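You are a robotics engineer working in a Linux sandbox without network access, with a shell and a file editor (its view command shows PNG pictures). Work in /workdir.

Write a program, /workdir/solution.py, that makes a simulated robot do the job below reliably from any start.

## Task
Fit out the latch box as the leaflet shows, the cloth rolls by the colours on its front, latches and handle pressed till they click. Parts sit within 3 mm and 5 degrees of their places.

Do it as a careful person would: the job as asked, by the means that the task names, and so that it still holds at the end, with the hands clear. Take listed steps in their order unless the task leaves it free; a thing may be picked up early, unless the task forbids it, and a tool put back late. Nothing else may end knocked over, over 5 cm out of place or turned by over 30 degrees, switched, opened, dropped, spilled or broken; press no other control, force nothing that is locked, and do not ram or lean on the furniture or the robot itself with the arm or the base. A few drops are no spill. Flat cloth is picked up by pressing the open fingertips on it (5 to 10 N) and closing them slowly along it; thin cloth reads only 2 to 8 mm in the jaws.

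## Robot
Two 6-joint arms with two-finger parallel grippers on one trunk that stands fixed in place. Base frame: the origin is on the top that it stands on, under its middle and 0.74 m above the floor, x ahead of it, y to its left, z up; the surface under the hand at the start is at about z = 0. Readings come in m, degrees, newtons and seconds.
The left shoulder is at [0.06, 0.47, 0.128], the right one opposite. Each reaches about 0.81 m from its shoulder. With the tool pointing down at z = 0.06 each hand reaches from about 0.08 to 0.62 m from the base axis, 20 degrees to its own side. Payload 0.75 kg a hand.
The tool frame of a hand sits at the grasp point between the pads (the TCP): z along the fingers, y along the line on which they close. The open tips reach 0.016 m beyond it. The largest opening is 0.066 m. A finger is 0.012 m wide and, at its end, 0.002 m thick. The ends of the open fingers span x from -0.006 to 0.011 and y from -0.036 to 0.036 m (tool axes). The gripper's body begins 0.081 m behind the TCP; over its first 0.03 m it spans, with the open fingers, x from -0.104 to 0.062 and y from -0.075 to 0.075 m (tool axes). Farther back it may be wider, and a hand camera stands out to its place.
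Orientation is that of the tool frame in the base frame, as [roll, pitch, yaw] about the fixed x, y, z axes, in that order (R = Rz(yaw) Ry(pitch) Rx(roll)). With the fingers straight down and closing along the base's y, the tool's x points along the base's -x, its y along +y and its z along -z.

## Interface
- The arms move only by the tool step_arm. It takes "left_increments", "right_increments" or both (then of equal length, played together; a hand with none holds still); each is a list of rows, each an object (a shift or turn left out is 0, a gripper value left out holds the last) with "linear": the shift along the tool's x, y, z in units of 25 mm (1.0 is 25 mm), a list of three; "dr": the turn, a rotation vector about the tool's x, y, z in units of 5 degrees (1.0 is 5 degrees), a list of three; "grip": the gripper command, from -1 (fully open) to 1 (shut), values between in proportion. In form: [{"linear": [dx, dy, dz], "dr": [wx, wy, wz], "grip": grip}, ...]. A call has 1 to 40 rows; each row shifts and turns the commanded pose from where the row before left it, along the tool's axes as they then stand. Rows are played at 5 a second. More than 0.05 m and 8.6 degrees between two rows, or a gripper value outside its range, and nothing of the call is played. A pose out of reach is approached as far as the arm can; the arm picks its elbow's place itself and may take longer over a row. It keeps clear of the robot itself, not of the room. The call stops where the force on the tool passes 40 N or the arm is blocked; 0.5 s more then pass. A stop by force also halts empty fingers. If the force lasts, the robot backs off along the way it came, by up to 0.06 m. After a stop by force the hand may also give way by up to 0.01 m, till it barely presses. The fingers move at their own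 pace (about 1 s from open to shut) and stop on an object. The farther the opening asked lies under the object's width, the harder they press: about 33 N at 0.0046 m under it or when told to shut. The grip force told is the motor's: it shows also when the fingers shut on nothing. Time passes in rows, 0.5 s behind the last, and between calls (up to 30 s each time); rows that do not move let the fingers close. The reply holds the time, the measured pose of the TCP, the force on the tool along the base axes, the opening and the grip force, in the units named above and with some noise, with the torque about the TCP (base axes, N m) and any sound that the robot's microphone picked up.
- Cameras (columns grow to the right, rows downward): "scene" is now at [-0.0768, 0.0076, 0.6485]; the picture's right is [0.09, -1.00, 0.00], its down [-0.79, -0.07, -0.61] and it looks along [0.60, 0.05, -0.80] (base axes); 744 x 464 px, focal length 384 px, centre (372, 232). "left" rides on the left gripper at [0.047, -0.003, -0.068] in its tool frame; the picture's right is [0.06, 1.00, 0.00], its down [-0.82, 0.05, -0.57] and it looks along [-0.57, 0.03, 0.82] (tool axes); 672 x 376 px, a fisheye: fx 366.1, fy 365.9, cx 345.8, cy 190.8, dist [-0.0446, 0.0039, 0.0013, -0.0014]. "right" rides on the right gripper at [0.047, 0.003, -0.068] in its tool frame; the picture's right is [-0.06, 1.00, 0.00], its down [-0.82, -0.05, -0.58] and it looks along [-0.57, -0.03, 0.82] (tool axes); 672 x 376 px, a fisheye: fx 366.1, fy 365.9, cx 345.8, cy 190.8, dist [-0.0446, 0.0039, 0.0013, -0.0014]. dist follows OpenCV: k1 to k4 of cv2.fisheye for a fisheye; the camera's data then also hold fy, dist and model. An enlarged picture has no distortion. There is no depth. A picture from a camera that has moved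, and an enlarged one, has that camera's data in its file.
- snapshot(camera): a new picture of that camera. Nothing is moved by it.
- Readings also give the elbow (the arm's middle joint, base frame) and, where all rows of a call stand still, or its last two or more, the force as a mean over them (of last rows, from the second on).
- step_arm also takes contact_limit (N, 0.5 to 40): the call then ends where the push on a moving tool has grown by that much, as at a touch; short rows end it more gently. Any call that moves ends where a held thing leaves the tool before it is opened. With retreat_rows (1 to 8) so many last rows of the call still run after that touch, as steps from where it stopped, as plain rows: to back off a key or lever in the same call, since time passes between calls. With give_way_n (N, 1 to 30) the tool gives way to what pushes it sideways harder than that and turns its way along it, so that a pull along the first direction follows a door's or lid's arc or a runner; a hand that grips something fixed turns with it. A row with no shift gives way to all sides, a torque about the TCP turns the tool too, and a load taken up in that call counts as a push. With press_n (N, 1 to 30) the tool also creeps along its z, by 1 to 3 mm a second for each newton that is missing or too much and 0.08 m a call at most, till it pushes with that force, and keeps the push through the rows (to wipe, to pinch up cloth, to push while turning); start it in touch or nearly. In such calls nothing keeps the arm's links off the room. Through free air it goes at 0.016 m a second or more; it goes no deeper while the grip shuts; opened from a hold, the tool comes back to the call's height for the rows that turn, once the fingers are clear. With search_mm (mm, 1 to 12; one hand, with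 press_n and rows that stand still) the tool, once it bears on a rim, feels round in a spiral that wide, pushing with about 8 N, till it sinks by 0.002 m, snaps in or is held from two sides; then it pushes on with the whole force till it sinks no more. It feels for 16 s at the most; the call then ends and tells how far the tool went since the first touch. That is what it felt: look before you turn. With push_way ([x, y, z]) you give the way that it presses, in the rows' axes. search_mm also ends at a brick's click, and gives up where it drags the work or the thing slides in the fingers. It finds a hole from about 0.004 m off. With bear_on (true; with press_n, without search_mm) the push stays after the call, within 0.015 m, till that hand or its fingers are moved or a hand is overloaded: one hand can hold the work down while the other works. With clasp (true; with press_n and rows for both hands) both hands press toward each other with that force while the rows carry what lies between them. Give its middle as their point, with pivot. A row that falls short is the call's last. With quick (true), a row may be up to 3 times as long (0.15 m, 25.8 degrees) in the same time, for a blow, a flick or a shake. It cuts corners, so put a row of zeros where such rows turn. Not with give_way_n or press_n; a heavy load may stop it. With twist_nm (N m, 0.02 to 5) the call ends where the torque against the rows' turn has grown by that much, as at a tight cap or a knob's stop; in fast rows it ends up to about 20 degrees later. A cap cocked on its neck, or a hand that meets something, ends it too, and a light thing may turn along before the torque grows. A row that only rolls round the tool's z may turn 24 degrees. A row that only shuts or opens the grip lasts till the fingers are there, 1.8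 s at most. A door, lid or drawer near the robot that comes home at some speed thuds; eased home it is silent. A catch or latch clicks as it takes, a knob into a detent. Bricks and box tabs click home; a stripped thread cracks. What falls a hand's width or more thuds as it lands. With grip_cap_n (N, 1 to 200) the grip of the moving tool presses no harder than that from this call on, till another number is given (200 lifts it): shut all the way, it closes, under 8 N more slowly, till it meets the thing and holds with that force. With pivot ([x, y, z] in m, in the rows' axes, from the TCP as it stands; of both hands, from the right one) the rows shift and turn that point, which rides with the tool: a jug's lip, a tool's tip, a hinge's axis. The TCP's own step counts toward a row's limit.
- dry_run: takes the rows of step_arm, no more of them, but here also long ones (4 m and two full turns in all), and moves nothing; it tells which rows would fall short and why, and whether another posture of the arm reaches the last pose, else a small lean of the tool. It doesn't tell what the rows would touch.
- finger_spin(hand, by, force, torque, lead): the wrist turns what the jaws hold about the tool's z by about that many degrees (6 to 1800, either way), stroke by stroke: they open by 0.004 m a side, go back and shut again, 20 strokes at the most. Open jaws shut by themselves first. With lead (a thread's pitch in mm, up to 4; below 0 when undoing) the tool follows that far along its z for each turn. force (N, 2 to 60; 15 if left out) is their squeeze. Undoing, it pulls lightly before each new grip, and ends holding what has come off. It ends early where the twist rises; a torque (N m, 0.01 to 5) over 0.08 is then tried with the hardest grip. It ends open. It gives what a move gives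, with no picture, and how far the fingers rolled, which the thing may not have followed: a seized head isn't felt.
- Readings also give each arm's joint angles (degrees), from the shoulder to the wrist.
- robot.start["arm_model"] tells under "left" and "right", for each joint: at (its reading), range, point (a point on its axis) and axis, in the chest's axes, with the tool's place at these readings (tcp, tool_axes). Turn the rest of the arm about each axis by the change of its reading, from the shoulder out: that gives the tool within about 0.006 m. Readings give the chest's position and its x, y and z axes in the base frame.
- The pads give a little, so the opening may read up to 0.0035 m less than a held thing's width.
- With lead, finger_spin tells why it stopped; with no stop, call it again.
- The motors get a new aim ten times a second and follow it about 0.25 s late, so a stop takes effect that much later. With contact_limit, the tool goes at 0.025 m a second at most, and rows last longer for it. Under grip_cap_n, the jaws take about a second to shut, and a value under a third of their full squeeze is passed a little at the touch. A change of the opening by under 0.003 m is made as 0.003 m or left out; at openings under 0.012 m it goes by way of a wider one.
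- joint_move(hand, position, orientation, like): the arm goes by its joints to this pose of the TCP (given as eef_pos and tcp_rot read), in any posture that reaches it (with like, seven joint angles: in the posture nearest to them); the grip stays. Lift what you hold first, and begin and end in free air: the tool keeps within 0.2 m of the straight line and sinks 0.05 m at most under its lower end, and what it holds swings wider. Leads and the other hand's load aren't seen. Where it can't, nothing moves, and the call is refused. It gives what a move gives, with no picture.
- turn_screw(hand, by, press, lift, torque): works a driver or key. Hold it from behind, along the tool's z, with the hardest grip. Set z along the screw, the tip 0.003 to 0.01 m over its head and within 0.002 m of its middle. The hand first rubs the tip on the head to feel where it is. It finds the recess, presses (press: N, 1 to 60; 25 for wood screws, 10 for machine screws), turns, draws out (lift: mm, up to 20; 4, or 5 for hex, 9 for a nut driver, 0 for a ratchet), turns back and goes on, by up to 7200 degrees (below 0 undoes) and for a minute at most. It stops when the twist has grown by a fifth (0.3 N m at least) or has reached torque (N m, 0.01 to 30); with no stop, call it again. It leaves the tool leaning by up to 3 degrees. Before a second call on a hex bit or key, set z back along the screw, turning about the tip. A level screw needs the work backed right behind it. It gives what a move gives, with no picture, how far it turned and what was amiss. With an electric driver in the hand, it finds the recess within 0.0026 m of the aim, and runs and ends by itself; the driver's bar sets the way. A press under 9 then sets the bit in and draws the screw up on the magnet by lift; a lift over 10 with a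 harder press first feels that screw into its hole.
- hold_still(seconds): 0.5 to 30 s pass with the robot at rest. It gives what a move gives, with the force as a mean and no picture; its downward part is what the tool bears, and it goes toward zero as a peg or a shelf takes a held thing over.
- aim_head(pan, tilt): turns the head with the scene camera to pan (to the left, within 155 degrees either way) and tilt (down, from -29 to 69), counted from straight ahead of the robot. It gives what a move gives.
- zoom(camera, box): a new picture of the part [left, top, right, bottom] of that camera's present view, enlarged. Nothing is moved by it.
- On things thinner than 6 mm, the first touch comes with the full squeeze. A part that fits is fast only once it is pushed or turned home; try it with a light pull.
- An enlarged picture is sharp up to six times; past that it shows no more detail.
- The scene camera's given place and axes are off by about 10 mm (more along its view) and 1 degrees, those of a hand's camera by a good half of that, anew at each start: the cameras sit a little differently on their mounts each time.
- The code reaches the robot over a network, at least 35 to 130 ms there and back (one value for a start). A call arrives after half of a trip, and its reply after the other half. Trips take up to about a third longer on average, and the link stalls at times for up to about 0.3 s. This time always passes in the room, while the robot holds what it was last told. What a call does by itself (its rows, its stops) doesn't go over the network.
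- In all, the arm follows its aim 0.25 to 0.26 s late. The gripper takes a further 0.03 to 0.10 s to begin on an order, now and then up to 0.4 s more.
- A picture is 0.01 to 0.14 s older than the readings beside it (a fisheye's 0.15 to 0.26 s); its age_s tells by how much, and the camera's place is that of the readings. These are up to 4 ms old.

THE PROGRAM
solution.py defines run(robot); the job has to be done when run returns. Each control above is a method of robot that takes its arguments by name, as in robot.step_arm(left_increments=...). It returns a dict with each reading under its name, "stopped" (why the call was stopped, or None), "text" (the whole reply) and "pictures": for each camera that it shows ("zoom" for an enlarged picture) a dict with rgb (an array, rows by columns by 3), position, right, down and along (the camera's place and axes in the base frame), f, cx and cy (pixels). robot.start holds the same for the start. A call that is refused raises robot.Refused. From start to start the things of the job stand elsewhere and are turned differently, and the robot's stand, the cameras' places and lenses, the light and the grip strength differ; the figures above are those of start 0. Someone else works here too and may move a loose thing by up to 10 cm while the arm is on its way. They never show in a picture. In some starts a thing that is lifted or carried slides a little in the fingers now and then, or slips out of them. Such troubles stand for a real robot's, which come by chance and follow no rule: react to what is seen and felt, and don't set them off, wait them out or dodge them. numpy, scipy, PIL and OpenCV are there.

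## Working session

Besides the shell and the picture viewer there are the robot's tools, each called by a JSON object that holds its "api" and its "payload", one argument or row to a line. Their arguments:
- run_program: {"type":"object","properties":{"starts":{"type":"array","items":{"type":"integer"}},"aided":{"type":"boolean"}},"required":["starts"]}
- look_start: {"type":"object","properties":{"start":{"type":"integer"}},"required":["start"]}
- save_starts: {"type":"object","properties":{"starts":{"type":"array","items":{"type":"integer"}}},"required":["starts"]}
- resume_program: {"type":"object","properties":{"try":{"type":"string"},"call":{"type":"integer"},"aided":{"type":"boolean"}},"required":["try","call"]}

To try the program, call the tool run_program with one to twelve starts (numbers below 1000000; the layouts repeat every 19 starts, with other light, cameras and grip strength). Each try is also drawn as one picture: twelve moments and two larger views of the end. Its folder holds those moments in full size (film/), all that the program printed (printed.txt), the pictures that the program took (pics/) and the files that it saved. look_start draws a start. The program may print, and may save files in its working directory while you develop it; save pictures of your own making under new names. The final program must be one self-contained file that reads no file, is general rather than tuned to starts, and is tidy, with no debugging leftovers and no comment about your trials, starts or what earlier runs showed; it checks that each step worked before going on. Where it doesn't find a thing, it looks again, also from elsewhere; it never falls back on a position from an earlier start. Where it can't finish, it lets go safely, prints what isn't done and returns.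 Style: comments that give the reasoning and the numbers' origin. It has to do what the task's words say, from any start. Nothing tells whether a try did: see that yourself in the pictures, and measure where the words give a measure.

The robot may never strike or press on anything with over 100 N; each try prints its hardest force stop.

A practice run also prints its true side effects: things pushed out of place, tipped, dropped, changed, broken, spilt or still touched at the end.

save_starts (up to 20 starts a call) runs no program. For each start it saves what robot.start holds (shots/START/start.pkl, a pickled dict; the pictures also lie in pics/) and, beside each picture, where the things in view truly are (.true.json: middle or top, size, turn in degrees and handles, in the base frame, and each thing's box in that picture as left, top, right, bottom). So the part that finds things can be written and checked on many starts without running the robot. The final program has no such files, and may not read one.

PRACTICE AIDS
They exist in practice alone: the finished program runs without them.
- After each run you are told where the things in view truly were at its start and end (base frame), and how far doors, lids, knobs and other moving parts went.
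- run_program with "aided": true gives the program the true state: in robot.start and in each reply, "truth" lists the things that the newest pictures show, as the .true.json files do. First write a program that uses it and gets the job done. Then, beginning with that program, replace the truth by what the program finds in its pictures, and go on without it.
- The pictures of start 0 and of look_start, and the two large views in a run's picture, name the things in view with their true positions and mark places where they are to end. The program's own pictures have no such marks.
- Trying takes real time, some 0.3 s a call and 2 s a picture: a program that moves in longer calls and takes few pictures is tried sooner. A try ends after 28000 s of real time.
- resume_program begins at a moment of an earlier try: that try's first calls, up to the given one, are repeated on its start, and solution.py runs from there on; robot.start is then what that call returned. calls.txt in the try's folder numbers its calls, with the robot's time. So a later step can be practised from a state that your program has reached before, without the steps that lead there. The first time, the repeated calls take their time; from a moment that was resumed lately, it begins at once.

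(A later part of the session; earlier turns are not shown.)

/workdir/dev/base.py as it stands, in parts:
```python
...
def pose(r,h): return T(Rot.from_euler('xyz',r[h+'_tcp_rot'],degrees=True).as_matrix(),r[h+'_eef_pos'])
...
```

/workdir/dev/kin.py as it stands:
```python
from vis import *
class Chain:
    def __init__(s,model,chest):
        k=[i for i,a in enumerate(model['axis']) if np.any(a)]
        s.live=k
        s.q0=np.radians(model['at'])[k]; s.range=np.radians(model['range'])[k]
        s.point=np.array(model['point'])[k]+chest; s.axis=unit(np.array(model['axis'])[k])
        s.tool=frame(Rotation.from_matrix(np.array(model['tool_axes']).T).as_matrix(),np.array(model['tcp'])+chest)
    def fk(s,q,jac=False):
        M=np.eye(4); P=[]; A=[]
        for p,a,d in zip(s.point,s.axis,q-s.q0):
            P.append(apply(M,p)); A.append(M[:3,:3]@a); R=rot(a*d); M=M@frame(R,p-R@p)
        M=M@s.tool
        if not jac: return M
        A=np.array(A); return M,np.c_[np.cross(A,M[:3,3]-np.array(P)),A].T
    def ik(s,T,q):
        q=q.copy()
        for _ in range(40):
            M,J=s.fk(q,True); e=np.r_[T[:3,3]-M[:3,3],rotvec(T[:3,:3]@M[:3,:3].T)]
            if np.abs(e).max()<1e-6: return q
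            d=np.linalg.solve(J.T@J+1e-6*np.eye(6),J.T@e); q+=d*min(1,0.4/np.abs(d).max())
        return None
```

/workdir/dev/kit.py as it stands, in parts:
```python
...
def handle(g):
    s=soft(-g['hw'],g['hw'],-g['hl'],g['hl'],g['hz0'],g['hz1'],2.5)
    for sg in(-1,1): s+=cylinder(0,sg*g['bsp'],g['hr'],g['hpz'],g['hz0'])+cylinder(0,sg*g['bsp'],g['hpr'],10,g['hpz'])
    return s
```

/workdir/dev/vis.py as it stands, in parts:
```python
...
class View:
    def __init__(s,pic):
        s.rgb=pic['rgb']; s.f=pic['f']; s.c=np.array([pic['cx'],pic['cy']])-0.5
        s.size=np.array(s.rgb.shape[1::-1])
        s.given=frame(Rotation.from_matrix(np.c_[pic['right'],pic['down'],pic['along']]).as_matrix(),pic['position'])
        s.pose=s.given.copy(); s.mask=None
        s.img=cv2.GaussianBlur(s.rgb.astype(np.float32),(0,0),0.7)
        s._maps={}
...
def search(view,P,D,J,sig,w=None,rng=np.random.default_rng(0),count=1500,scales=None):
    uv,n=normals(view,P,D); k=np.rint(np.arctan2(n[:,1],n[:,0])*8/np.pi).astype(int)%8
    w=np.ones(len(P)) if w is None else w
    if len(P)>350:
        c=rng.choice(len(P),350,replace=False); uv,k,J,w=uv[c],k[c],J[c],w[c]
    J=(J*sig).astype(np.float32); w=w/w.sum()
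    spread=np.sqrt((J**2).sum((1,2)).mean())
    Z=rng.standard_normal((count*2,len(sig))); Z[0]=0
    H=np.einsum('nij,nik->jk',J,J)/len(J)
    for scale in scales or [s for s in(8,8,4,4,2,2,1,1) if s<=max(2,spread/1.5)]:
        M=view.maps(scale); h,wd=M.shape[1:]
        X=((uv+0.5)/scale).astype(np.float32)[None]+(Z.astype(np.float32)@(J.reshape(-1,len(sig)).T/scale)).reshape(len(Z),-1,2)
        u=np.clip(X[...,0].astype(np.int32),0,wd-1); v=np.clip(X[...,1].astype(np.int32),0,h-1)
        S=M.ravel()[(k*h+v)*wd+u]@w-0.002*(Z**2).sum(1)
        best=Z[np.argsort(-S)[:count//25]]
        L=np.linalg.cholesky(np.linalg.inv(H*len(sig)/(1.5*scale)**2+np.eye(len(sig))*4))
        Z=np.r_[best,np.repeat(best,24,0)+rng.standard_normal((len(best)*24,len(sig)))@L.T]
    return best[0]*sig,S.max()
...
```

```bash
cd /workdir; cat > /tmp/k4.py <<'EOF'
exec(open('/tmp/k.py').read().split("for s in R:")[0])
np.set_printoptions(formatter={'float':'{:7.2f}'.format})
for s in(0,4,10,14):
  log,am,_=pickle.load(open(f'runs/006_start{s}/log.pkl','rb'))
  for h in('right','left'):
    C=Chain(am[h],np.array([0,0,.128])); L=[l for l in log if l[0]==h]; lag=[];W=[];Q=[];JJ=[]
    for _,cmd,r in L:
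        q=np.radians(r[h+'_joint angles'])[C.live]; q=C.ik(pose(r,h),q); T,J=C.fk(q,True)
        lag.append(C.ik(cmd,q)-q); W.append(np.r_[r[h+'_force'],r[h+'_moment']]); Q.append(q); JJ.append(J)
    lag,W,Q=np.array(lag),np.array(W),np.array(Q)
    i=np.array([k for k in range(1,len(L)) if np.abs(Q[k]-Q[k-1]).max()<.1])
    dl,dw=lag[i]-lag[i-1],W[i]-W[i-1]; best=[]
    for ell in(1e-3,.01,.02,.05,.1,.2,1):
      for lam in(0,.001,.003,.01,.03,.1):
        A=[]
        for k,l in zip(i,dl):
            S=np.diag([1,1,1,ell,ell,ell]); J=S@JJ[k]; G=S@np.linalg.solve(J@J.T+(lam**2+1e-14)*np.eye(6),J)
            A.append(-G*l)
        A=np.array(A); w=np.array([1,1,1,15,15,15.])
        K=np.linalg.lstsq((A*w[:,None]).reshape(-1,6),(dw*w).ravel(),rcond=None)[0]
        e=(A@K-dw); best.append((np.std(e*w),ell,lam,K,e.std(0)))
    print(s,h,*min(best,key=lambda b:b[0]),dw.std(0))
print(am['left'])
EOF
python /tmp/k4.py
```

```text
0 right 4.183543457049528 0.01 0.03 [ 150.68   62.65  680.92  152.76  218.51  101.93] [   4.36    3.10    2.78    0.30    0.44    0.15] [  14.46   11.82    8.16    0.37    0.51    0.15]
0 left 3.4698646367139334 0.01 0.03 [ 285.47   99.28  855.16  218.89  383.07   98.33] [   2.61    5.28    3.51    0.27    0.17    0.10] [   7.53   16.75    5.80    0.51    0.28    0.19]
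4 right 3.6365069539776695 0.01 0.03 [ 189.79   90.57  673.35  187.35  274.70  109.13] [   2.39    6.00    3.18    0.30    0.13    0.13] [   5.29   17.87    6.74    0.51    0.18    0.17]
4 left 2.6788643329768735 0.01 0.03 [ 154.09   86.39  615.12  121.27  264.23   80.02] [   2.32    2.90    3.01    0.22    0.17    0.10] [  10.53   12.13    8.72    0.34    0.30    0.14]
10 right 4.2831501109981565 0.01 0.03 [ 177.92   90.84  858.30  162.47  261.08   89.98] [   4.17    6.83    4.83    0.26    0.16    0.07] [  13.65   22.89   11.09    0.55    0.33    0.08]
10 left 9.327683039135305 0.001 0.003 [ 240.40  103.86  781.79  194.83  292.87   74.54] [  11.62   15.74    9.38    0.39    0.22    0.17] [  19.15   27.07   13.23    0.54    0.29    0.21]
14 right 4.2443385312748045 0.01 0.03 [ 144.80   72.14  780.19  141.15  231.91   74.06] [   4.83    6.28    3.75    0.26    0.26    0.05] [  15.87   18.72   10.29    0.43    0.39    0.05]
14 left 7.899065644335415 0.001 0.003 [ 155.80  114.05  924.32  112.76  196.44   53.12] [   9.66   14.18    7.40    0.26    0.19    0.07] [  18.58   27.19   10.90    0.49    0.31    0.08]
{'at': [52.02, 18.43, 0.0, 62.17, 0.05, 100.16, 51.97], 'range': [[-175.0, 175.0], [-104.0, 70.0], [0.0, 0.0], [2.0, 178.0], [-175.0, 175.0], [-105.0, 126.0], [-175.0, 175.0]], 'point': [[0.06, 0.47, -0.048], [0.06, 0.47, 0.0], [0.06, 0.47, 0.0], [0.1532, 0.3507, 0.2658], [0.2746, 0.1952, 0.2985], [0.3353, 0.1174, 0.3148], [0.3344, 0.1185, 0.2101]], 'axis': [[0.0, 0.0, -1.0], [0.7882, 0.6154, 0.0], [0.0, 0.0, 0.0], [0.7882, 0.6154, 0.0], [-0.6072, 0.7776, -0.1633], [0.7883, 0.6153, -0.0008], [0.0088, -0.01, 0.9999]], 'slides': [False, False, False, False, False, False, False], 'tcp': [0.3336, 0.1194, 0.1151], 'tool_axes': [[-1.0, 0.0001, 0.008], [0.0002, 1.0, 0.01], [-0.008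, 0.01, -0.9999]]}
```

```bash
mkdir -p /workdir/src; cd /workdir/src; cat > 1_geometry.py <<'EOF'
"""Fits out the latch box: dividers, cloth rolls, lid, latches and handle.

The parts have about a millimetre of play, and the arms' readings are off by ten times that.
So everything is measured by laying edge models of the kit over the pictures: the cameras'
mounts, the arms' joint errors, each part where it stands, and each part again in the fingers
just above its place.

Lengths are in mm. A pose is a 4 x 4 matrix in the kit's frame: its origin is on the table under
the box's middle, x points away from the robot, y along the box to the left, z up.
"""
import itertools
from dataclasses import dataclass, field, fields, replace

import cv2
import numpy as np
from scipy.linalg import block_diag
from scipy.spatial import ConvexHull
from scipy.spatial.transform import Rotation

DEG = np.pi / 180


class Setback(Exception):
    """A step went wrong in a way that a new look and a new try may mend."""


class Stuck(Exception):
    """The job cannot go on."""


# ------------------------------------------------------------------------------------- geometry

def frame(rotation=np.eye(3), position=(0, 0, 0)):
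    pose = np.eye(4)
    pose[:3, :3], pose[:3, 3] = rotation, position
    return pose


def turn(vector):
    return cv2.Rodrigues(np.array(vector, float))[0]


def at(x=0, y=0, z=0, yaw=0, pitch=0, roll=0):
    """A pose from a position and angles in degrees about the fixed x, y and z axes."""
    return frame(turn([0, 0, yaw * DEG]) @ turn([0, pitch * DEG, 0]) @ turn([roll * DEG, 0, 0]),
                 (x, y, z))


def inverse(pose):
    return frame(pose[:3, :3].T, -pose[:3, :3].T @ pose[:3, 3])


def carry(pose, points):
    return np.asarray(points, float) @ pose[:3, :3].T + pose[:3, 3]


def unit(vectors):
    return vectors / np.maximum(np.linalg.norm(vectors, axis=-1, keepdims=True), 1e-12)


def twist(a, b):
    """The shift and the turn (rad), in the outer frame's axes, that take pose a to pose b."""
    spin = Rotation.from_matrix(b[:3, :3] @ a[:3, :3].T).as_rotvec()
    return np.r_[b[:3, 3] - a[:3, 3], spin]


def twisted(pose, by):
    return frame(turn(by[3:]) @ pose[:3, :3], pose[:3, 3] + by[:3])


def apart(a, b):
    """The distance (mm) and the angle (degrees) between two poses."""
    by = twist(a, b)
    return np.linalg.norm(by[:3]), np.linalg.norm(by[3:]) / DEG


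def doubt(shift, degrees, axes=np.eye(4)):
    """The covariance of a twist, from standard deviations along and about a pose's axes."""
    root = block_diag(axes[:3, :3] * shift, axes[:3, :3] * degrees * DEG)
    return root @ root.T


# --------------------------------------------------------------------------------------- shapes

FACES = 22  # every solid is stored with this many planes, so that they stack in one array


def _empty(*size, kind=float):
    return field(default_factory=lambda: np.zeros((0, *size), kind))


@dataclass
class Shape:
    """Edges to find in pictures, and convex solids that hide them and must not be hit."""
    edges: np.ndarray = _empty(4, 3)       # both ends, and the normals of the two faces that meet
    smooth: np.ndarray = _empty(kind=bool)  # such an edge shows only as part of the outline
    weight: np.ndarray = _empty()
    planes: np.ndarray = _empty(FACES, 4)
    corners: np.ndarray = _empty(8, 3)     # of each solid's bounding box
    opaque: np.ndarray = _empty(kind=bool)
    skin: np.ndarray = _empty(3)           # surface points, for shapes that the robot moves

    def __add__(self, other):
        return join([self, other])

    def placed(self, pose):
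        edges = self.edges @ pose[:3, :3].T
        edges[:, :2] += pose[:3, 3]
        return replace(self, edges=edges, planes=self.planes @ inverse(pose),
                       corners=carry(pose, self.corners), skin=carry(pose, self.skin))

    def lines(self, keep=slice(None)):
        return Shape(self.edges[keep], self.smooth[keep], self.weight[keep])

    def solids(self):
        return Shape(planes=self.planes, corners=self.corners, opaque=self.opaque, skin=self.skin)

    def clear(self):
        """Clear plastic hides nothing, and its edges are faint and come in close pairs."""
        return replace(self, weight=self.weight * 0.4, opaque=self.opaque & False)

    def paired(self):
        return self + self.placed(at(yaw=180))


def join(shapes):
    shapes = [Shape(), *shapes]
    return Shape(*[np.concatenate([getattr(s, f.name) for s in shapes]) for f in fields(Shape)])


def lines(edges, smooth=False):
    """Long edges are cut into pieces of 12 mm, each either in a picture or out of it."""
    edges = np.array(edges, float)
    count = np.ceil(np.linalg.norm(edges[:, 1] - edges[:, 0], axis=1) / 12).astype(int)
    pieces = np.repeat(edges, count, 0)
    step = (pieces[:, 1] - pieces[:, 0]) / np.repeat(count, count)[:, None]
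    pieces[:, 0] += step * np.concatenate([np.arange(n) for n in count])[:, None]
    pieces[:, 1] = pieces[:, 0] + step
    return Shape(pieces, np.repeat(np.broadcast_to(smooth, len(edges)), count), np.ones(len(pieces)))


def solid(points, grain=None):
    """The convex hull of the points, with surface points `grain` apart if that is given."""
    points = np.array(points, float)
    hull = ConvexHull(points)
    planes = np.unique(hull.equations.round(5), axis=0)
    planes = np.pad(planes, ((0, FACES - len(planes)), (0, 0)), mode="edge")
    corners = np.array(list(itertools.product(*zip(points.min(0), points.max(0)))))
    skin = np.zeros((0, 3))
    if grain:
        for triangle in points[hull.simplices]:
            n = int(np.ptp(triangle, axis=0).max() * 1.5 / grain) + 1
            mix = np.array([(i, j, n - i - j) for i in range(n + 1) for j in range(n + 1 - i)])
            skin = np.r_[skin, mix @ triangle / n]
        first = np.unique(np.floor(skin / grain), axis=0, return_index=True)[1]
        skin = np.r_[points[hull.vertices], skin[first]]
    return Shape(planes=planes[None], corners=corners[None], opaque=np.ones(1, bool), skin=skin)


def cuboid(x0, x1, y0, y1, z0, z1, grain=None):
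    return solid(list(itertools.product((x0, x1), (y0, y1), (z0, z1))), grain)


def prism(outline, axis, low, high, smooth=False, hole=False):
    """The edges of an outline drawn out along an axis; of a hole, those of its mouth at `high`.

    The outline's coordinates are those of the two axes that follow `axis` in cyclic order.
    """
    a = np.array(outline, float)
    if cv2.contourArea(a.astype(np.float32), oriented=True) < 0:
        a = a[::-1]
    b = np.roll(a, -1, 0)

    def lift(flat, height):
        return np.roll(np.c_[np.full(len(flat), float(height)), flat], axis, 1)

    side, up = lift(unit((b - a)[:, ::-1] * [1, -1]), 0), lift(0 * a, 1)
    if hole:
        return lines(np.stack([lift(a, high), lift(b, high), -side, up], 1))
    return (lines(np.stack([lift(a, high), lift(b, high), side, up], 1))
            + lines(np.stack([lift(a, low), lift(b, low), side, -up], 1))
            + lines(np.stack([lift(a, low), lift(a, high), side, np.roll(side, 1, 0)], 1), smooth))


def oblong(a0, a1, b0, b1, radius=0):
    corners = np.array([(a1 - radius, b1 - radius), (a0 + radius, b1 - radius),
                        (a0 + radius, b0 + radius), (a1 - radius, b0 + radius)], float)
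    if not radius:
        return corners
    angles = (np.arange(4)[:, None] * 90 + [0, 30, 60, 90]) * DEG
    return (corners[:, None] + radius * np.stack([np.cos(angles), np.sin(angles)], 2)).reshape(-1, 2)


def circle(x, y, radius, sides=32):
    angles = np.arange(sides) * 2 * np.pi / sides
    return np.c_[x + radius * np.cos(angles), y + radius * np.sin(angles)]


def block(x0, x1, y0, y1, z0, z1, grain=None):
    return prism(oblong(x0, x1, y0, y1), 2, z0, z1) + cuboid(x0, x1, y0, y1, z0, z1, grain)


def rounded_block(x0, x1, y0, y1, z0, z1, radius, grain):
    spans = [(x0, x1), (y0, y1), (z0, z1)]
    sides = join(prism(oblong(*spans[(k + 1) % 3], *spans[(k + 2) % 3], radius), k,
                       spans[k][0] + radius, spans[k][1] - radius, smooth=True) for k in range(3))
    inset = 0.3 * radius  # the rounding takes this much off a corner
    return sides.lines(sides.smooth) + cuboid(*(np.array(spans) + [inset, -inset]).ravel(), grain)


def cylinder(x, y, radius, z0, z1, grain=None):
    body = solid([(*p, z) for p in circle(x, y, radius, 16) for z in (z0, z1)], grain)
    return prism(circle(x, y, radius), 2, z0, z1, smooth=True) + body


def clearance(points, shape, enough=15.0):
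    """The least distance from the points to the shape's solids, below 0 where they are inside."""
    low, high = shape.corners.min(1) - enough, shape.corners.max(1) + enough
    least = enough
    for k in np.flatnonzero((low < points.max(0)).all(1) & (high > points.min(0)).all(1)):
        near = points[((points > low[k]) & (points < high[k])).all(1)]
        if len(near):
            least = min(least, (near @ shape.planes[k, :, :3].T + shape.planes[k, :, 3]).max(1).min())
    return least


EOF
cat > 2_kit.py <<'EOF'
# -------------------------------------------------------------------------------------- the kit
# Its dimensions were measured by triangulation in close pictures. A part's frame has its origin
# under the part's middle and the kit's axes when the part is fitted.

BOARD_TOP, BOX_FLOOR, DIVIDER_TOP, BOX_RIM = 10.0, 12.5, 74.5, 82.0
HALF_WIDTH, HALF_LENGTH, WALL = 52.4, 129.0, 2.6
SLOTS = (-76.5, -25.5, 25.5, 76.5)             # y of the short dividers
COLUMNS = (-102.0, -51.0, 0.0, 51.0, 102.0)    # y of the cells, and of the colours on the front
ROWS = (25.6, -25.6)                           # x of the cells
LATCH_Y, SOCKET_Y = 143.1, 45.0
LID_SEAT, LID_TAB, LID_TOP, SOCKET_TOP = 9.3, 12.7, 35.9, 49.8  # heights in the lid's frame
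BLADE, PIN = 17.6, 12.0                        # how far a latch and the handle go in


def tab(z0, z1):
    return (block(-23.5, 23.5, HALF_LENGTH, 155.6, z0, z1)
            + prism(oblong(-13.6, 13.6, 140.4, 145.8), 2, z0, z1, hole=True))


def walls(z0, z1):
    w, l = HALF_WIDTH, HALF_LENGTH
    return (prism(oblong(-w, w, -l, l), 2, z0, z1)
            + (cuboid(w - WALL, w, -l, l, z0, z1) + cuboid(-w, w, l - WALL, l, z0, z1)).paired()).clear()


def box_shape():
    w, l = HALF_WIDTH - WALL, HALF_LENGTH - WALL
    rib = [(2.1, BOX_FLOOR), (5.3, BOX_FLOOR), (5.3, 72), (4.7, 72), (2.1, 65)]
    guide = (prism(rib, 0, -1, 1) + cuboid(-1, 1, 2.1, 5.3, BOX_FLOOR, 65)).paired()
    side = guide.placed(np.diag([(w - 47) / 2, 1, 1, 1.0]))
    half = tab(68.2, 81.6)
    for sign in (-1, 1):
        outline = np.array(rib) * [sign, 1]
        half += prism(outline[:, ::-1], 1, 120.1, l)
        half += join(prism(outline + [y, 0], 0, 47, w) for y in SLOTS)
    patches = join(prism(oblong(0.982 * y - 21.4, 0.982 * y + 21.4, 43, 59.7), 0, 0, HALF_WIDTH + 0.1,
                         hole=True).placed(at(yaw=180)) for y in COLUMNS)
    strip = cuboid(-HALF_WIDTH, 0.8 - HALF_WIDTH, -127, 127, 41, 61.7)
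    inner_rim = prism(oblong(-w, w, -l, l), 2, BOX_FLOOR, BOX_RIM, hole=True).clear()
    return walls(BOARD_TOP, BOX_RIM) + inner_rim + half.paired() + patches + strip


SHORT_STANDS = [at(0, -205 - 45 * k, BOARD_TOP) for k in range(4)]
LONG_STAND = at(215, -305, BOARD_TOP)
LATCH_STANDS = [at(-20, -400, BOARD_TOP), at(60, -400, BOARD_TOP)]
HANDLE_STAND = at(125, -270, BOARD_TOP)
LID_STAND = at(174.5, 0, BOARD_TOP)


def board_shape():
    stops = block(53.8, 63, -110, 110, BOARD_TOP, 19.8) + block(-40, 40, 130, 160, BOARD_TOP, 19.8)
    ring = cylinder(0, SOCKET_Y, 10.9, 0, 12) + prism(circle(0, SOCKET_Y, 4.5), 2, 0, 12, hole=True)
    return join([block(-75, 255, -440, 440, 0, BOARD_TOP), stops.paired(),
                 ring.paired().placed(HANDLE_STAND),
                 block(1.7, 8.8, -90, 90, 0, 15.6).paired().placed(LONG_STAND),
                 *(block(-40, 40, 1.7, 8.8, 0, 15.6).paired().placed(p) for p in SHORT_STANDS),
                 *(block(-16, 16, 2.7, 8.7, 0, 17.4).paired().placed(p) for p in LATCH_STANDS)])


BOX, BOARD = box_shape(), board_shape()
TABLE = cuboid(-600, 600, -900, 900, -50, 0)
# The leaflet stands just behind the board and leans back by 20 degrees; this wedge holds it
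# wherever along the board's middle it is put.
LEAFLET = solid([(x, y, z) for y in (-330, 270) for x, z in ((260, 0), (360, 310), (500, 310), (500, 0))])


def long_divider_shape():
    outline = [(-124.4, 62), (-124.4, 4), (-120.4, 0), (120.4, 0), (124.4, 4), (124.4, 62)]
    for y in SLOTS[::-1]:
        notch = [(4.6, 62), (2.1, 57.1), (2.1, 31.8)]
        outline += [(y + a, z) for a, z in notch] + [(y - a, z) for a, z in notch[::-1]]
    return prism(outline, 0, -1.5, 1.5) + cuboid(-1.5, 1.5, -124.4, 124.4, 0, 62, grain=6)


def short_divider_shape():
    half = [(2.1, 31), (2.1, 5), (4.6, 0), (44.8, 0), (48.8, 4), (48.8, 62)]
    outline = [(z, x) for x, z in half] + [(z, -x) for x, z in half[::-1]]
    return prism(outline, 1, -1.5, 1.5) + cuboid(-48.8, 48.8, -1.5, 1.5, 0, 62, grain=6)


def roll_shape():
    return cylinder(0, 0, 21.5, 0, 88, grain=7)


def lid_shape():
    socket = (cylinder(0, SOCKET_Y, 10.9, LID_TOP, SOCKET_TOP)
              + prism(circle(0, SOCKET_Y, 4.3), 2, 0, SOCKET_TOP, hole=True))
    half = tab(LID_SEAT, LID_TAB) + socket + block(53, 55.5, -129.2, 129.2, 0, 10.3)
    body = cuboid(-55, 55, -131, 131, 0, LID_TOP, grain=10).clear()
    tabs = cuboid(-23.5, 23.5, HALF_LENGTH, 155.6, LID_SEAT, LID_TAB, grain=8).paired()
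    return (walls(LID_SEAT, LID_TOP).lines() + half.paired() + body + tabs
            + block(-11.9, 11.9, -34.6, 34.6, LID_TOP, 48.8))


def latch_shape():
    return rounded_block(-21.9, 21.9, -8, 8, BLADE, 41.4, 2.5, 5) + block(-12.7, 12.7, -2, 2, 0, BLADE, 4)


def handle_shape():
    leg = cylinder(0, SOCKET_Y, 7.8, PIN, 36.1, grain=5) + cylinder(0, SOCKET_Y, 3.6, 0, PIN, grain=4)
    return rounded_block(-7.7, 7.7, -53.6, 53.6, 36.1, 48.5, 2.5, 5) + leg.paired()


WOOD, LIGHT, DARK = 5, 6, 7  # paints; 0 to 4 are the colours on the box's front


@dataclass(eq=False)
class Kind:
    name: str
    shape: Shape
    spots: list   # points that show the part's paint from any side, the first of them from all
    rests: list   # the poses in which it can lie on a level floor, upright first
    grips: list   # where the pads go, the way they close (degrees from y), and the width there
    round: bool = False

    def twins(self):
        """The turns that leave the part looking the same."""
        return [at(yaw=a) for a in range(0, 360, 15 if self.round else 180)]


def grid(xs, ys, zs):
    return list(itertools.product(xs, ys, zs))


LONG = Kind("long divider", long_divider_shape(), grid([0], (0, -115, -51, 51, 115), (45, 25, 56)),
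            [at(), at(-31, 0, 1.5, pitch=90)], [((0, 0, 50), 90, 3)])
SHORT = Kind("short divider", short_divider_shape(), grid((12, -12, -42, 42), [0], (45, 25, 56)),
             [at(), at(0, 31, 1.5, roll=90)], [((x, 0, 51), 0, 3) for x in (-24, 24)])
ROLL = Kind("cloth roll", roll_shape(),
            [(0, 0, 84), *((*p, 86) for p in circle(0, 0, 16, 8)), (0, 0, 72)],
            [at(), at(-44, 0, 21.5, pitch=90)], [((0, 0, 80), 0, 43)], round=True)
LID = Kind("lid", lid_shape(), grid((0, -8, 8), (0, -28, 28), [48]) + grid((-18, 18), (-150, 150), [12]),
           [at()], [((0, 0, 47.5), 90, 23.8)])
LATCH = Kind("latch", latch_shape(), grid((0, -17, 17), [0], (30, 22, 38)),
             [at(), at(0, 29.5, 8, roll=90)], [((0, 0, 33), 0, 16), ((0, 0, 33), 90, 43.8)])
HANDLE = Kind("handle", handle_shape(), grid([0], (0, -25, 25, -48, 48), [43]) + grid([0], (-45, 45), [24]),
              [at(), at(-42, 0, 7.7, pitch=90)], [((0, 0, 45), 90, 15.4)])


EOF
python - <<'EOF'
s=open('/workdir/src/2_kit.py').read()
s=s.replace('''    guide = (prism(rib, 0, -1, 1) + cuboid(-1, 1, 2.1, 5.3, BOX_FLOOR, 65)).paired()
    side = guide.placed(np.diag([(w - 47) / 2, 1, 1, 1.0]))
''','')
s=s.replace('''        half += prism(outline[:, ::-1], 1, 120.1, l)
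        half += join(prism(outline + [y, 0], 0, 47, w) for y in SLOTS)
''','''        half += prism(outline[:, ::-1], 1, 120.1, l) + cuboid(sign * 2.1, sign * 5.3, 120.1, l, BOX_FLOOR, 65)
        for y in SLOTS:
            half += prism(outline + [y, 0], 0, 47, w)
            half += cuboid(47, w, y + sign * 2.1, y + sign * 5.3, BOX_FLOOR, 65)
''')
open('/workdir/src/2_kit.py','w').write(s)
EOF
cat > 3_vision.py <<'EOF'
# --------------------------------------------------------------------------------------- vision

@dataclass(eq=False)
class Body:
    """A shape at a pose. One with a doubt (the covariance of its twist) is moved by a fit."""
    shape: Shape
    pose: np.ndarray
    doubt: np.ndarray = None
    carrier: "Body" = None  # the body that it rides on
    seen: int = 0           # how many of its edge points the last fit looked for,
    match: float = 0.0      # and the share of them that it found

    def placed(self):
        return self.shape.placed(self.pose)


class View:
    """One picture, with its camera's pose and lens."""

    def __init__(self, picture):
        self.image = cv2.GaussianBlur(picture["rgb"].astype(np.float32), (0, 0), 0.7)
        self.size = np.array(self.image.shape[1::-1])
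        self.focal = np.array([picture["f"], picture.get("fy", picture["f"])])
        self.centre = np.array([picture["cx"], picture["cy"]]) - 0.5
        self.fisheye = picture.get("dist") if picture.get("model") == "fisheye" else None
        axes = Rotation.from_matrix(np.c_[picture["right"], picture["down"], picture["along"]])
        self.pose = frame(axes.as_matrix(), np.array(picture["position"]) * 1000)
        self.carrier = None
        self._edge_maps = {}

    def project(self, points):
        local = carry(inverse(self.pose), points)
        flat = local[..., :2] / np.maximum(local[..., 2:], 1.0)
        if self.fisheye is not None:
            radius = np.maximum(np.linalg.norm(flat, axis=-1, keepdims=True), 1e-9)
            angle = np.arctan(radius)
            flat = flat * angle * np.polyval([*self.fisheye[::-1], 1], angle ** 2) / radius
        return self.centre + self.focal * flat

    def shows(self, pixels, margin=3):
        return ((pixels > margin) & (pixels < self.size - 1 - margin)).all(-1)

    def hidden(self, points, shape):
        """Which points lie behind one of the shape's opaque solids."""
        eye, to_camera = self.pose[:3, 3], inverse(self.pose)
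        corners, local = carry(to_camera, shape.corners), carry(to_camera, points)
        flat, boxes = local[:, :2] / local[:, 2:], corners[..., :2] / np.maximum(corners[..., 2:], 1e-3)
        covers = ((flat[:, None] > boxes.min(1)) & (flat[:, None] < boxes.max(1))).all(2)
        point, body = np.nonzero(covers & shape.opaque & (corners[..., 2].max(1) > 0))
        planes = shape.planes[body]
        # The solids shrink by 0.2 mm, so that they do not hide their own edges.
        height = planes[..., :3] @ eye + planes[..., 3] + 0.2
        slope = np.einsum("nkc,nc->nk", planes[..., :3], points[point] - eye) + 1e-9
        enter = np.where(slope < 0, -height / slope, 0).max(1)
        leave = np.where(slope > 0, -height / slope, 1).min(1)
        return np.isin(np.arange(len(points)), point[enter < np.minimum(leave, 1)])

    def edge_points(self, shape, screen, gap=5):
        """Points `gap` pixels apart on the visible edges, their directions and their weights."""
        a, b, first, second = shape.edges.transpose(1, 0, 2)
        sight = self.pose[:3, 3] - (a + b) / 2
        first, second = (sight * first).sum(1), (sight * second).sum(1)
        keep = np.where(shape.smooth, first * second < 0, np.maximum(first, second) > 0)
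        keep &= -sight @ self.pose[:3, 2] > 15
        a, b, weight = a[keep], b[keep], shape.weight[keep]
        start, end = self.project(a), self.project(b)
        length = np.linalg.norm(end - start, axis=1) * (self.shows(start) | self.shows(end))
        run = np.r_[0, np.cumsum(length)]
        marks = np.arange(gap / 2, run[-1], gap)
        k = np.searchsorted(run, marks) - 1
        points = a[k] + (b - a)[k] * ((marks - run[k]) / length[k])[:, None]
        keep = self.shows(self.project(points))
        keep[keep] = ~self.hidden(points[keep], screen)
        return points[keep], unit(b - a)[k[keep]], weight[k[keep]]

    def across(self, points, directions):
        """The pixels of edge points, and the unit normals of the edges there."""
        pixels = self.project(points)
        along = unit(self.project(points + 0.1 * directions) - pixels)
        return pixels, along[:, ::-1] * [-1, 1]

    def motion(self, points, pivot):
        """How the points' pixels move with a twist about the pivot (n x 2 x 6)."""
        shift = np.stack([self.project(points + step) - self.project(points - step)
                          for step in 0.05 * np.eye(3)], 2) / 0.1
        return np.concatenate([shift, np.cross((points - pivot)[:, None], shift)], 2)

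    def nearest_edges(self, pixels, normals, reach):
        """For each point, the offset of the likeliest edge along its normal, and a weight."""
        steps = np.arange(-reach - 1, reach + 1.01, 0.5)
        profile = 0
        for aside in (-2, 0, 2):
            spot = pixels + aside * normals[:, ::-1] * [1, -1]
            spot = (spot[:, None] + normals[:, None] * steps[:, None]).astype(np.float32)
            profile += cv2.remap(self.image, spot[..., 0], spot[..., 1], cv2.INTER_CUBIC,
                                 borderMode=cv2.BORDER_REPLICATE) / 3
        # Contrast is taken relative to the brightness; under some 4 % a pixel it may be grain.
        contrast = np.linalg.norm(profile[:, 2:] - profile[:, :-2], axis=2)
        contrast /= profile.mean((1, 2))[:, None] + 20
        left, middle, right, steps = contrast[:, :-2], contrast[:, 1:-1], contrast[:, 2:], steps[2:-2]
        merit = middle ** 2.25 / (middle ** 2 + 0.035 ** 2) * np.exp(-0.5 * (steps / (0.6 * reach)) ** 2)
        merit *= (middle >= left) & (middle > right)
        best = np.arange(len(pixels)), merit.argmax(1)
        left, middle, right = left[best], middle[best], right[best]
        offset = steps[best[1]] + 0.25 * (left - right) / np.minimum(left - 2 * middle + right, -1e-9)
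        return np.clip(offset, -reach, reach), (merit[best] > 0) * middle ** 2 / (middle ** 2 + 0.05 ** 2)

    def edge_strength(self, pixels, normals, scale):
        """How clearly an edge of that direction passes within about `scale` pixels (0 to 1)."""
        if scale not in self._edge_maps:
            small = cv2.resize(self.image, None, fx=1 / scale, fy=1 / scale, interpolation=cv2.INTER_AREA)
            dx, dy = (cv2.Sobel(np.log(small + 20), cv2.CV_32F, *d, scale=1 / 8) for d in ((1, 0), (0, 1)))
            xx, xy, yy = (dx * dx).sum(2), (dx * dy).sum(2), (dy * dy).sum(2)
            slope, angle = np.sqrt(xx + yy) + 1e-6, 0.5 * np.arctan2(2 * xy, xx - yy)
            ridge = slope / (slope + 0.05) * (slope / cv2.dilate(slope, np.ones((3, 3)))) ** 2
            maps = [cv2.GaussianBlur(ridge * np.cos(angle - np.float32(k * np.pi / 8)) ** 8, (0, 0), 1.0)
                    for k in range(8)]
            self._edge_maps[scale] = np.pad(2 * np.array(maps), ((0, 0), (1, 1), (1, 1)))
        maps = self._edge_maps[scale]
        way = np.rint(np.arctan2(normals[:, 1], normals[:, 0]) * 8 / np.pi).astype(int) % 8
        cell = ((pixels + 0.5) / scale + 1).astype(np.int32)
        return maps[way, np.clip(cell[..., 1], 0, maps.shape[1] - 1), np.clip(cell[..., 0], 0, maps.shape[2] - 1)]

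    def colours(self, points):
        """The logarithms of the colours at those of the points that are in the picture."""
        pixels = self.project(points)
        pixels = np.rint(pixels[self.shows(pixels)]).astype(int)
        return np.log(self.image[pixels[:, 1], pixels[:, 0]] + 5)


def square_root(covariance):
    values, vectors = np.linalg.eigh(covariance)
    return vectors * np.sqrt(np.maximum(values, 0))


class Fit:
    """Moves the doubtful bodies, and the cameras on them, till their edges lie on the pictures'."""

    PIXEL = 1.5  # an edge point's error; taken large, since neighbours err together

    def __init__(self, views, bodies):
        self.views, self.bodies = views, bodies
        self.free = [body for body in bodies if body.doubt is not None]
        self.prior = [body.pose for body in self.free]
        self.roots = [square_root(body.doubt) for body in self.free]
        self.sample()
        for k in range(len(self.free)):
            # A wide search is repeated, as the edges' motion is linear only nearby.
            width = 1.0
            while self.search(k, width) > 12:
                width *= 0.4
        for reach in (5, 4, 3, 2, 2):
            self.refine(reach)

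    def sample(self):
        """Chooses the edge points to look for, in their bodies' own frames."""
        shapes = [body.placed() for body in self.bodies]
        screen = join(shape.solids() for shape in shapes)
        self.marks = []
        for view, (body, shape) in itertools.product(self.views, zip(self.bodies, shapes)):
            points, directions, weight = view.edge_points(shape, screen)
            if len(points):
                self.marks.append((view, body, carry(inverse(body.pose), points),
                                   directions @ body.pose[:3, :3], weight))

    @staticmethod
    def rides(thing, body):
        return thing is not None and (thing is body or Fit.rides(thing.carrier, body))

    def observe(self):
        """Per view and body: pixels, normals, weights, and the motion per standard deviation."""
        for view, body, points, directions, weight in self.marks:
            points = carry(body.pose, points)
            pixels, normals = view.across(points, directions @ body.pose[:3, :3].T)
            motion = np.zeros((len(points), 2, len(self.free), 6))
            for k, mover in enumerate(self.free):
                sign = self.rides(body, mover) - self.rides(view, mover)
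                if sign:
                    motion[:, :, k] = sign * view.motion(points, mover.pose[:3, 3]) @ self.roots[k]
            yield view, body, pixels, normals, weight, motion

    def move(self, k, deviations):
        mover = self.free[k]
        change = twisted(mover.pose, self.roots[k] @ deviations) @ inverse(mover.pose)
        for thing in self.bodies + self.views:
            if self.rides(thing, mover):
                thing.pose = change @ thing.pose
        # A carried body's expected pose goes along with its carrier.
        self.prior = [change @ pose if self.rides(body.carrier, mover) else pose
                      for body, pose in zip(self.free, self.prior)]

    def search(self, k, width, tries=1200):
        """Finds one body by a random search from coarse to fine. Gives its span in pixels."""
        def span(motion):
            return np.sqrt((motion ** 2).sum() / len(motion))

        # Edges that a body still to be found would move by much are no help.
        groups = [(view, pixels, normals, weight, motion[:, :, k] * width)
                  for view, _, pixels, normals, weight, motion in self.observe()
                  if motion[:, :, k].any() and span(motion[:, :, k + 1:]) < 8]
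        count = sum(len(group[1]) for group in groups)
        if count < 15:
            return 0
        groups = [(view, *(a[::count // 300 + 1] for a in arrays)) for view, *arrays in groups]
        motion = np.concatenate([group[4] for group in groups])
        if span(motion) < 3:
            return 0
        stiffness = np.einsum("nij,nik->jk", motion, motion) / len(motion)
        total = sum(group[3].sum() for group in groups)
        random = np.random.default_rng(0)
        guesses = np.r_[np.zeros((1, 6)), random.standard_normal((2 * tries, 6))]
        for scale in [s for s in (8, 8, 4, 4, 2, 2, 2) if s <= max(2, span(motion) / 1.5)]:
            score = -0.002 * (guesses ** 2).sum(1)
            for view, pixels, normals, weight, moves in groups:
                shifted = pixels + (guesses @ moves.reshape(-1, 6).T).reshape(len(guesses), -1, 2)
                score += view.edge_strength(shifted, normals, scale) @ weight / total
            best = guesses[np.argsort(-score)[:tries // 25]]
            scatter = np.linalg.cholesky(np.linalg.inv(stiffness * 3 / scale ** 2 + 4 * np.eye(6)))
            guesses = np.r_[best, np.repeat(best, 24, 0) + random.standard_normal((24 * len(best), 6)) @ scatter.T]
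        self.move(k, best[0] * width)
        self.sample()
        return span(motion)

    def refine(self, reach):
        """One round of robust least squares on the edges within `reach` pixels."""
        size = 6 * len(self.free)
        rows, offsets, weights, strengths, owners = [np.zeros((0, size))], [[]], [[]], [[]], []
        for view, body, pixels, normals, weight, motion in self.observe():
            offset, strength = view.nearest_edges(pixels, normals, reach)
            rows.append(np.einsum("ni,nikj->nkj", normals, motion).reshape(len(pixels), size))
            offsets.append(offset)
            weights.append(weight)
            strengths.append(strength)
            owners += [self.bodies.index(body)] * len(pixels)
        rows, offsets, weights, strengths = map(np.concatenate, (rows, offsets, weights, strengths))
        gone = np.concatenate([np.linalg.lstsq(root, twist(prior, body.pose), rcond=1e-6)[0]
                               for root, prior, body in zip(self.roots, self.prior, self.free)])
        step = np.zeros(size)
        for _ in range(4):
            trust = weights * strengths / (1 + ((offsets - rows @ step) * 4 / reach) ** 2) / self.PIXEL ** 2
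            covariance = np.linalg.inv(rows.T @ (rows * trust[:, None]) + np.eye(size))
            step = covariance @ (rows.T @ (trust * offsets) - gone)
        for k, (body, root) in enumerate(zip(self.free, self.roots)):
            own = slice(6 * k, 6 * k + 6)
            self.move(k, step[own])
            body.doubt = root @ covariance[own, own] @ root.T
        found = (np.abs(offsets - rows @ step) < 1) & (strengths > 0.3)
        for k, body in enumerate(self.bodies):
            own = np.equal(owners, k)
            body.seen = int(own.sum())
            body.match = (weights * found)[own].sum() / max(weights[own].sum(), 1e-9)


def outline_score(view, shape, offsets, scale, points=120):
    """How well the shape's edges, shifted by each of the offsets, lie on edges of the picture."""
    spots, directions, weight = view.edge_points(shape, shape, gap=2 * scale)
    if len(spots) < 8:
        return np.zeros(len(offsets))
    some = slice(None, None, len(spots) // points + 1)
    normals = view.across(spots[some], directions[some])[1]
    strength = view.edge_strength(view.project(spots[some] + offsets[:, None]), normals, scale)
    return strength @ weight[some] / weight[some].sum()


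EOF
cd /workdir; python - <<'EOF'
import pickle
st=pickle.load(open('shots/0/start.pkl','rb'))
print({k:v for k,v in st['pictures']['left'].items() if k!='rgb'}); print({k:v for k,v in st['pictures']['scene'].items() if k!='rgb'}); print([k for k in st])
EOF
```

```text
{'position': array([0.2931, 0.0995, 0.3116]), 'right': array([-0.0589,  0.9983,  0.0095]), 'down': array([0.8205, 0.043 , 0.57  ]), 'along': array([ 0.5686,  0.0414, -0.8216]), 'f': 366.1, 'cx': 345.8, 'cy': 190.8, 'fy': 365.9, 'dist': array([-0.0446,  0.0039,  0.0013, -0.0014]), 'model': 'fisheye', 'age_s': 0.22}
{'position': array([-0.0768,  0.0076,  0.6485]), 'right': array([ 0.0906, -0.9959,  0.    ]), 'down': array([-0.7926, -0.0721, -0.6055]), 'along': array([ 0.603 ,  0.0549, -0.7959]), 'f': 384.2, 'cx': 372.0, 'cy': 232.0, 'age_s': 0.115}
['stopped', 'text', 'clock', 'left_eef_pos', 'left_tcp_rot', 'left_force', 'left_moment', 'left_opening', 'left_grip_force', 'left_joint angles', 'left_elbow', 'right_eef_pos', 'right_tcp_rot', 'right_force', 'right_moment', 'right_opening', 'right_grip_force', 'right_joint angles', 'right_elbow', 'chest position', 'chest axes', 'head pan, tilt', 'pictures', 'arm_model']
```

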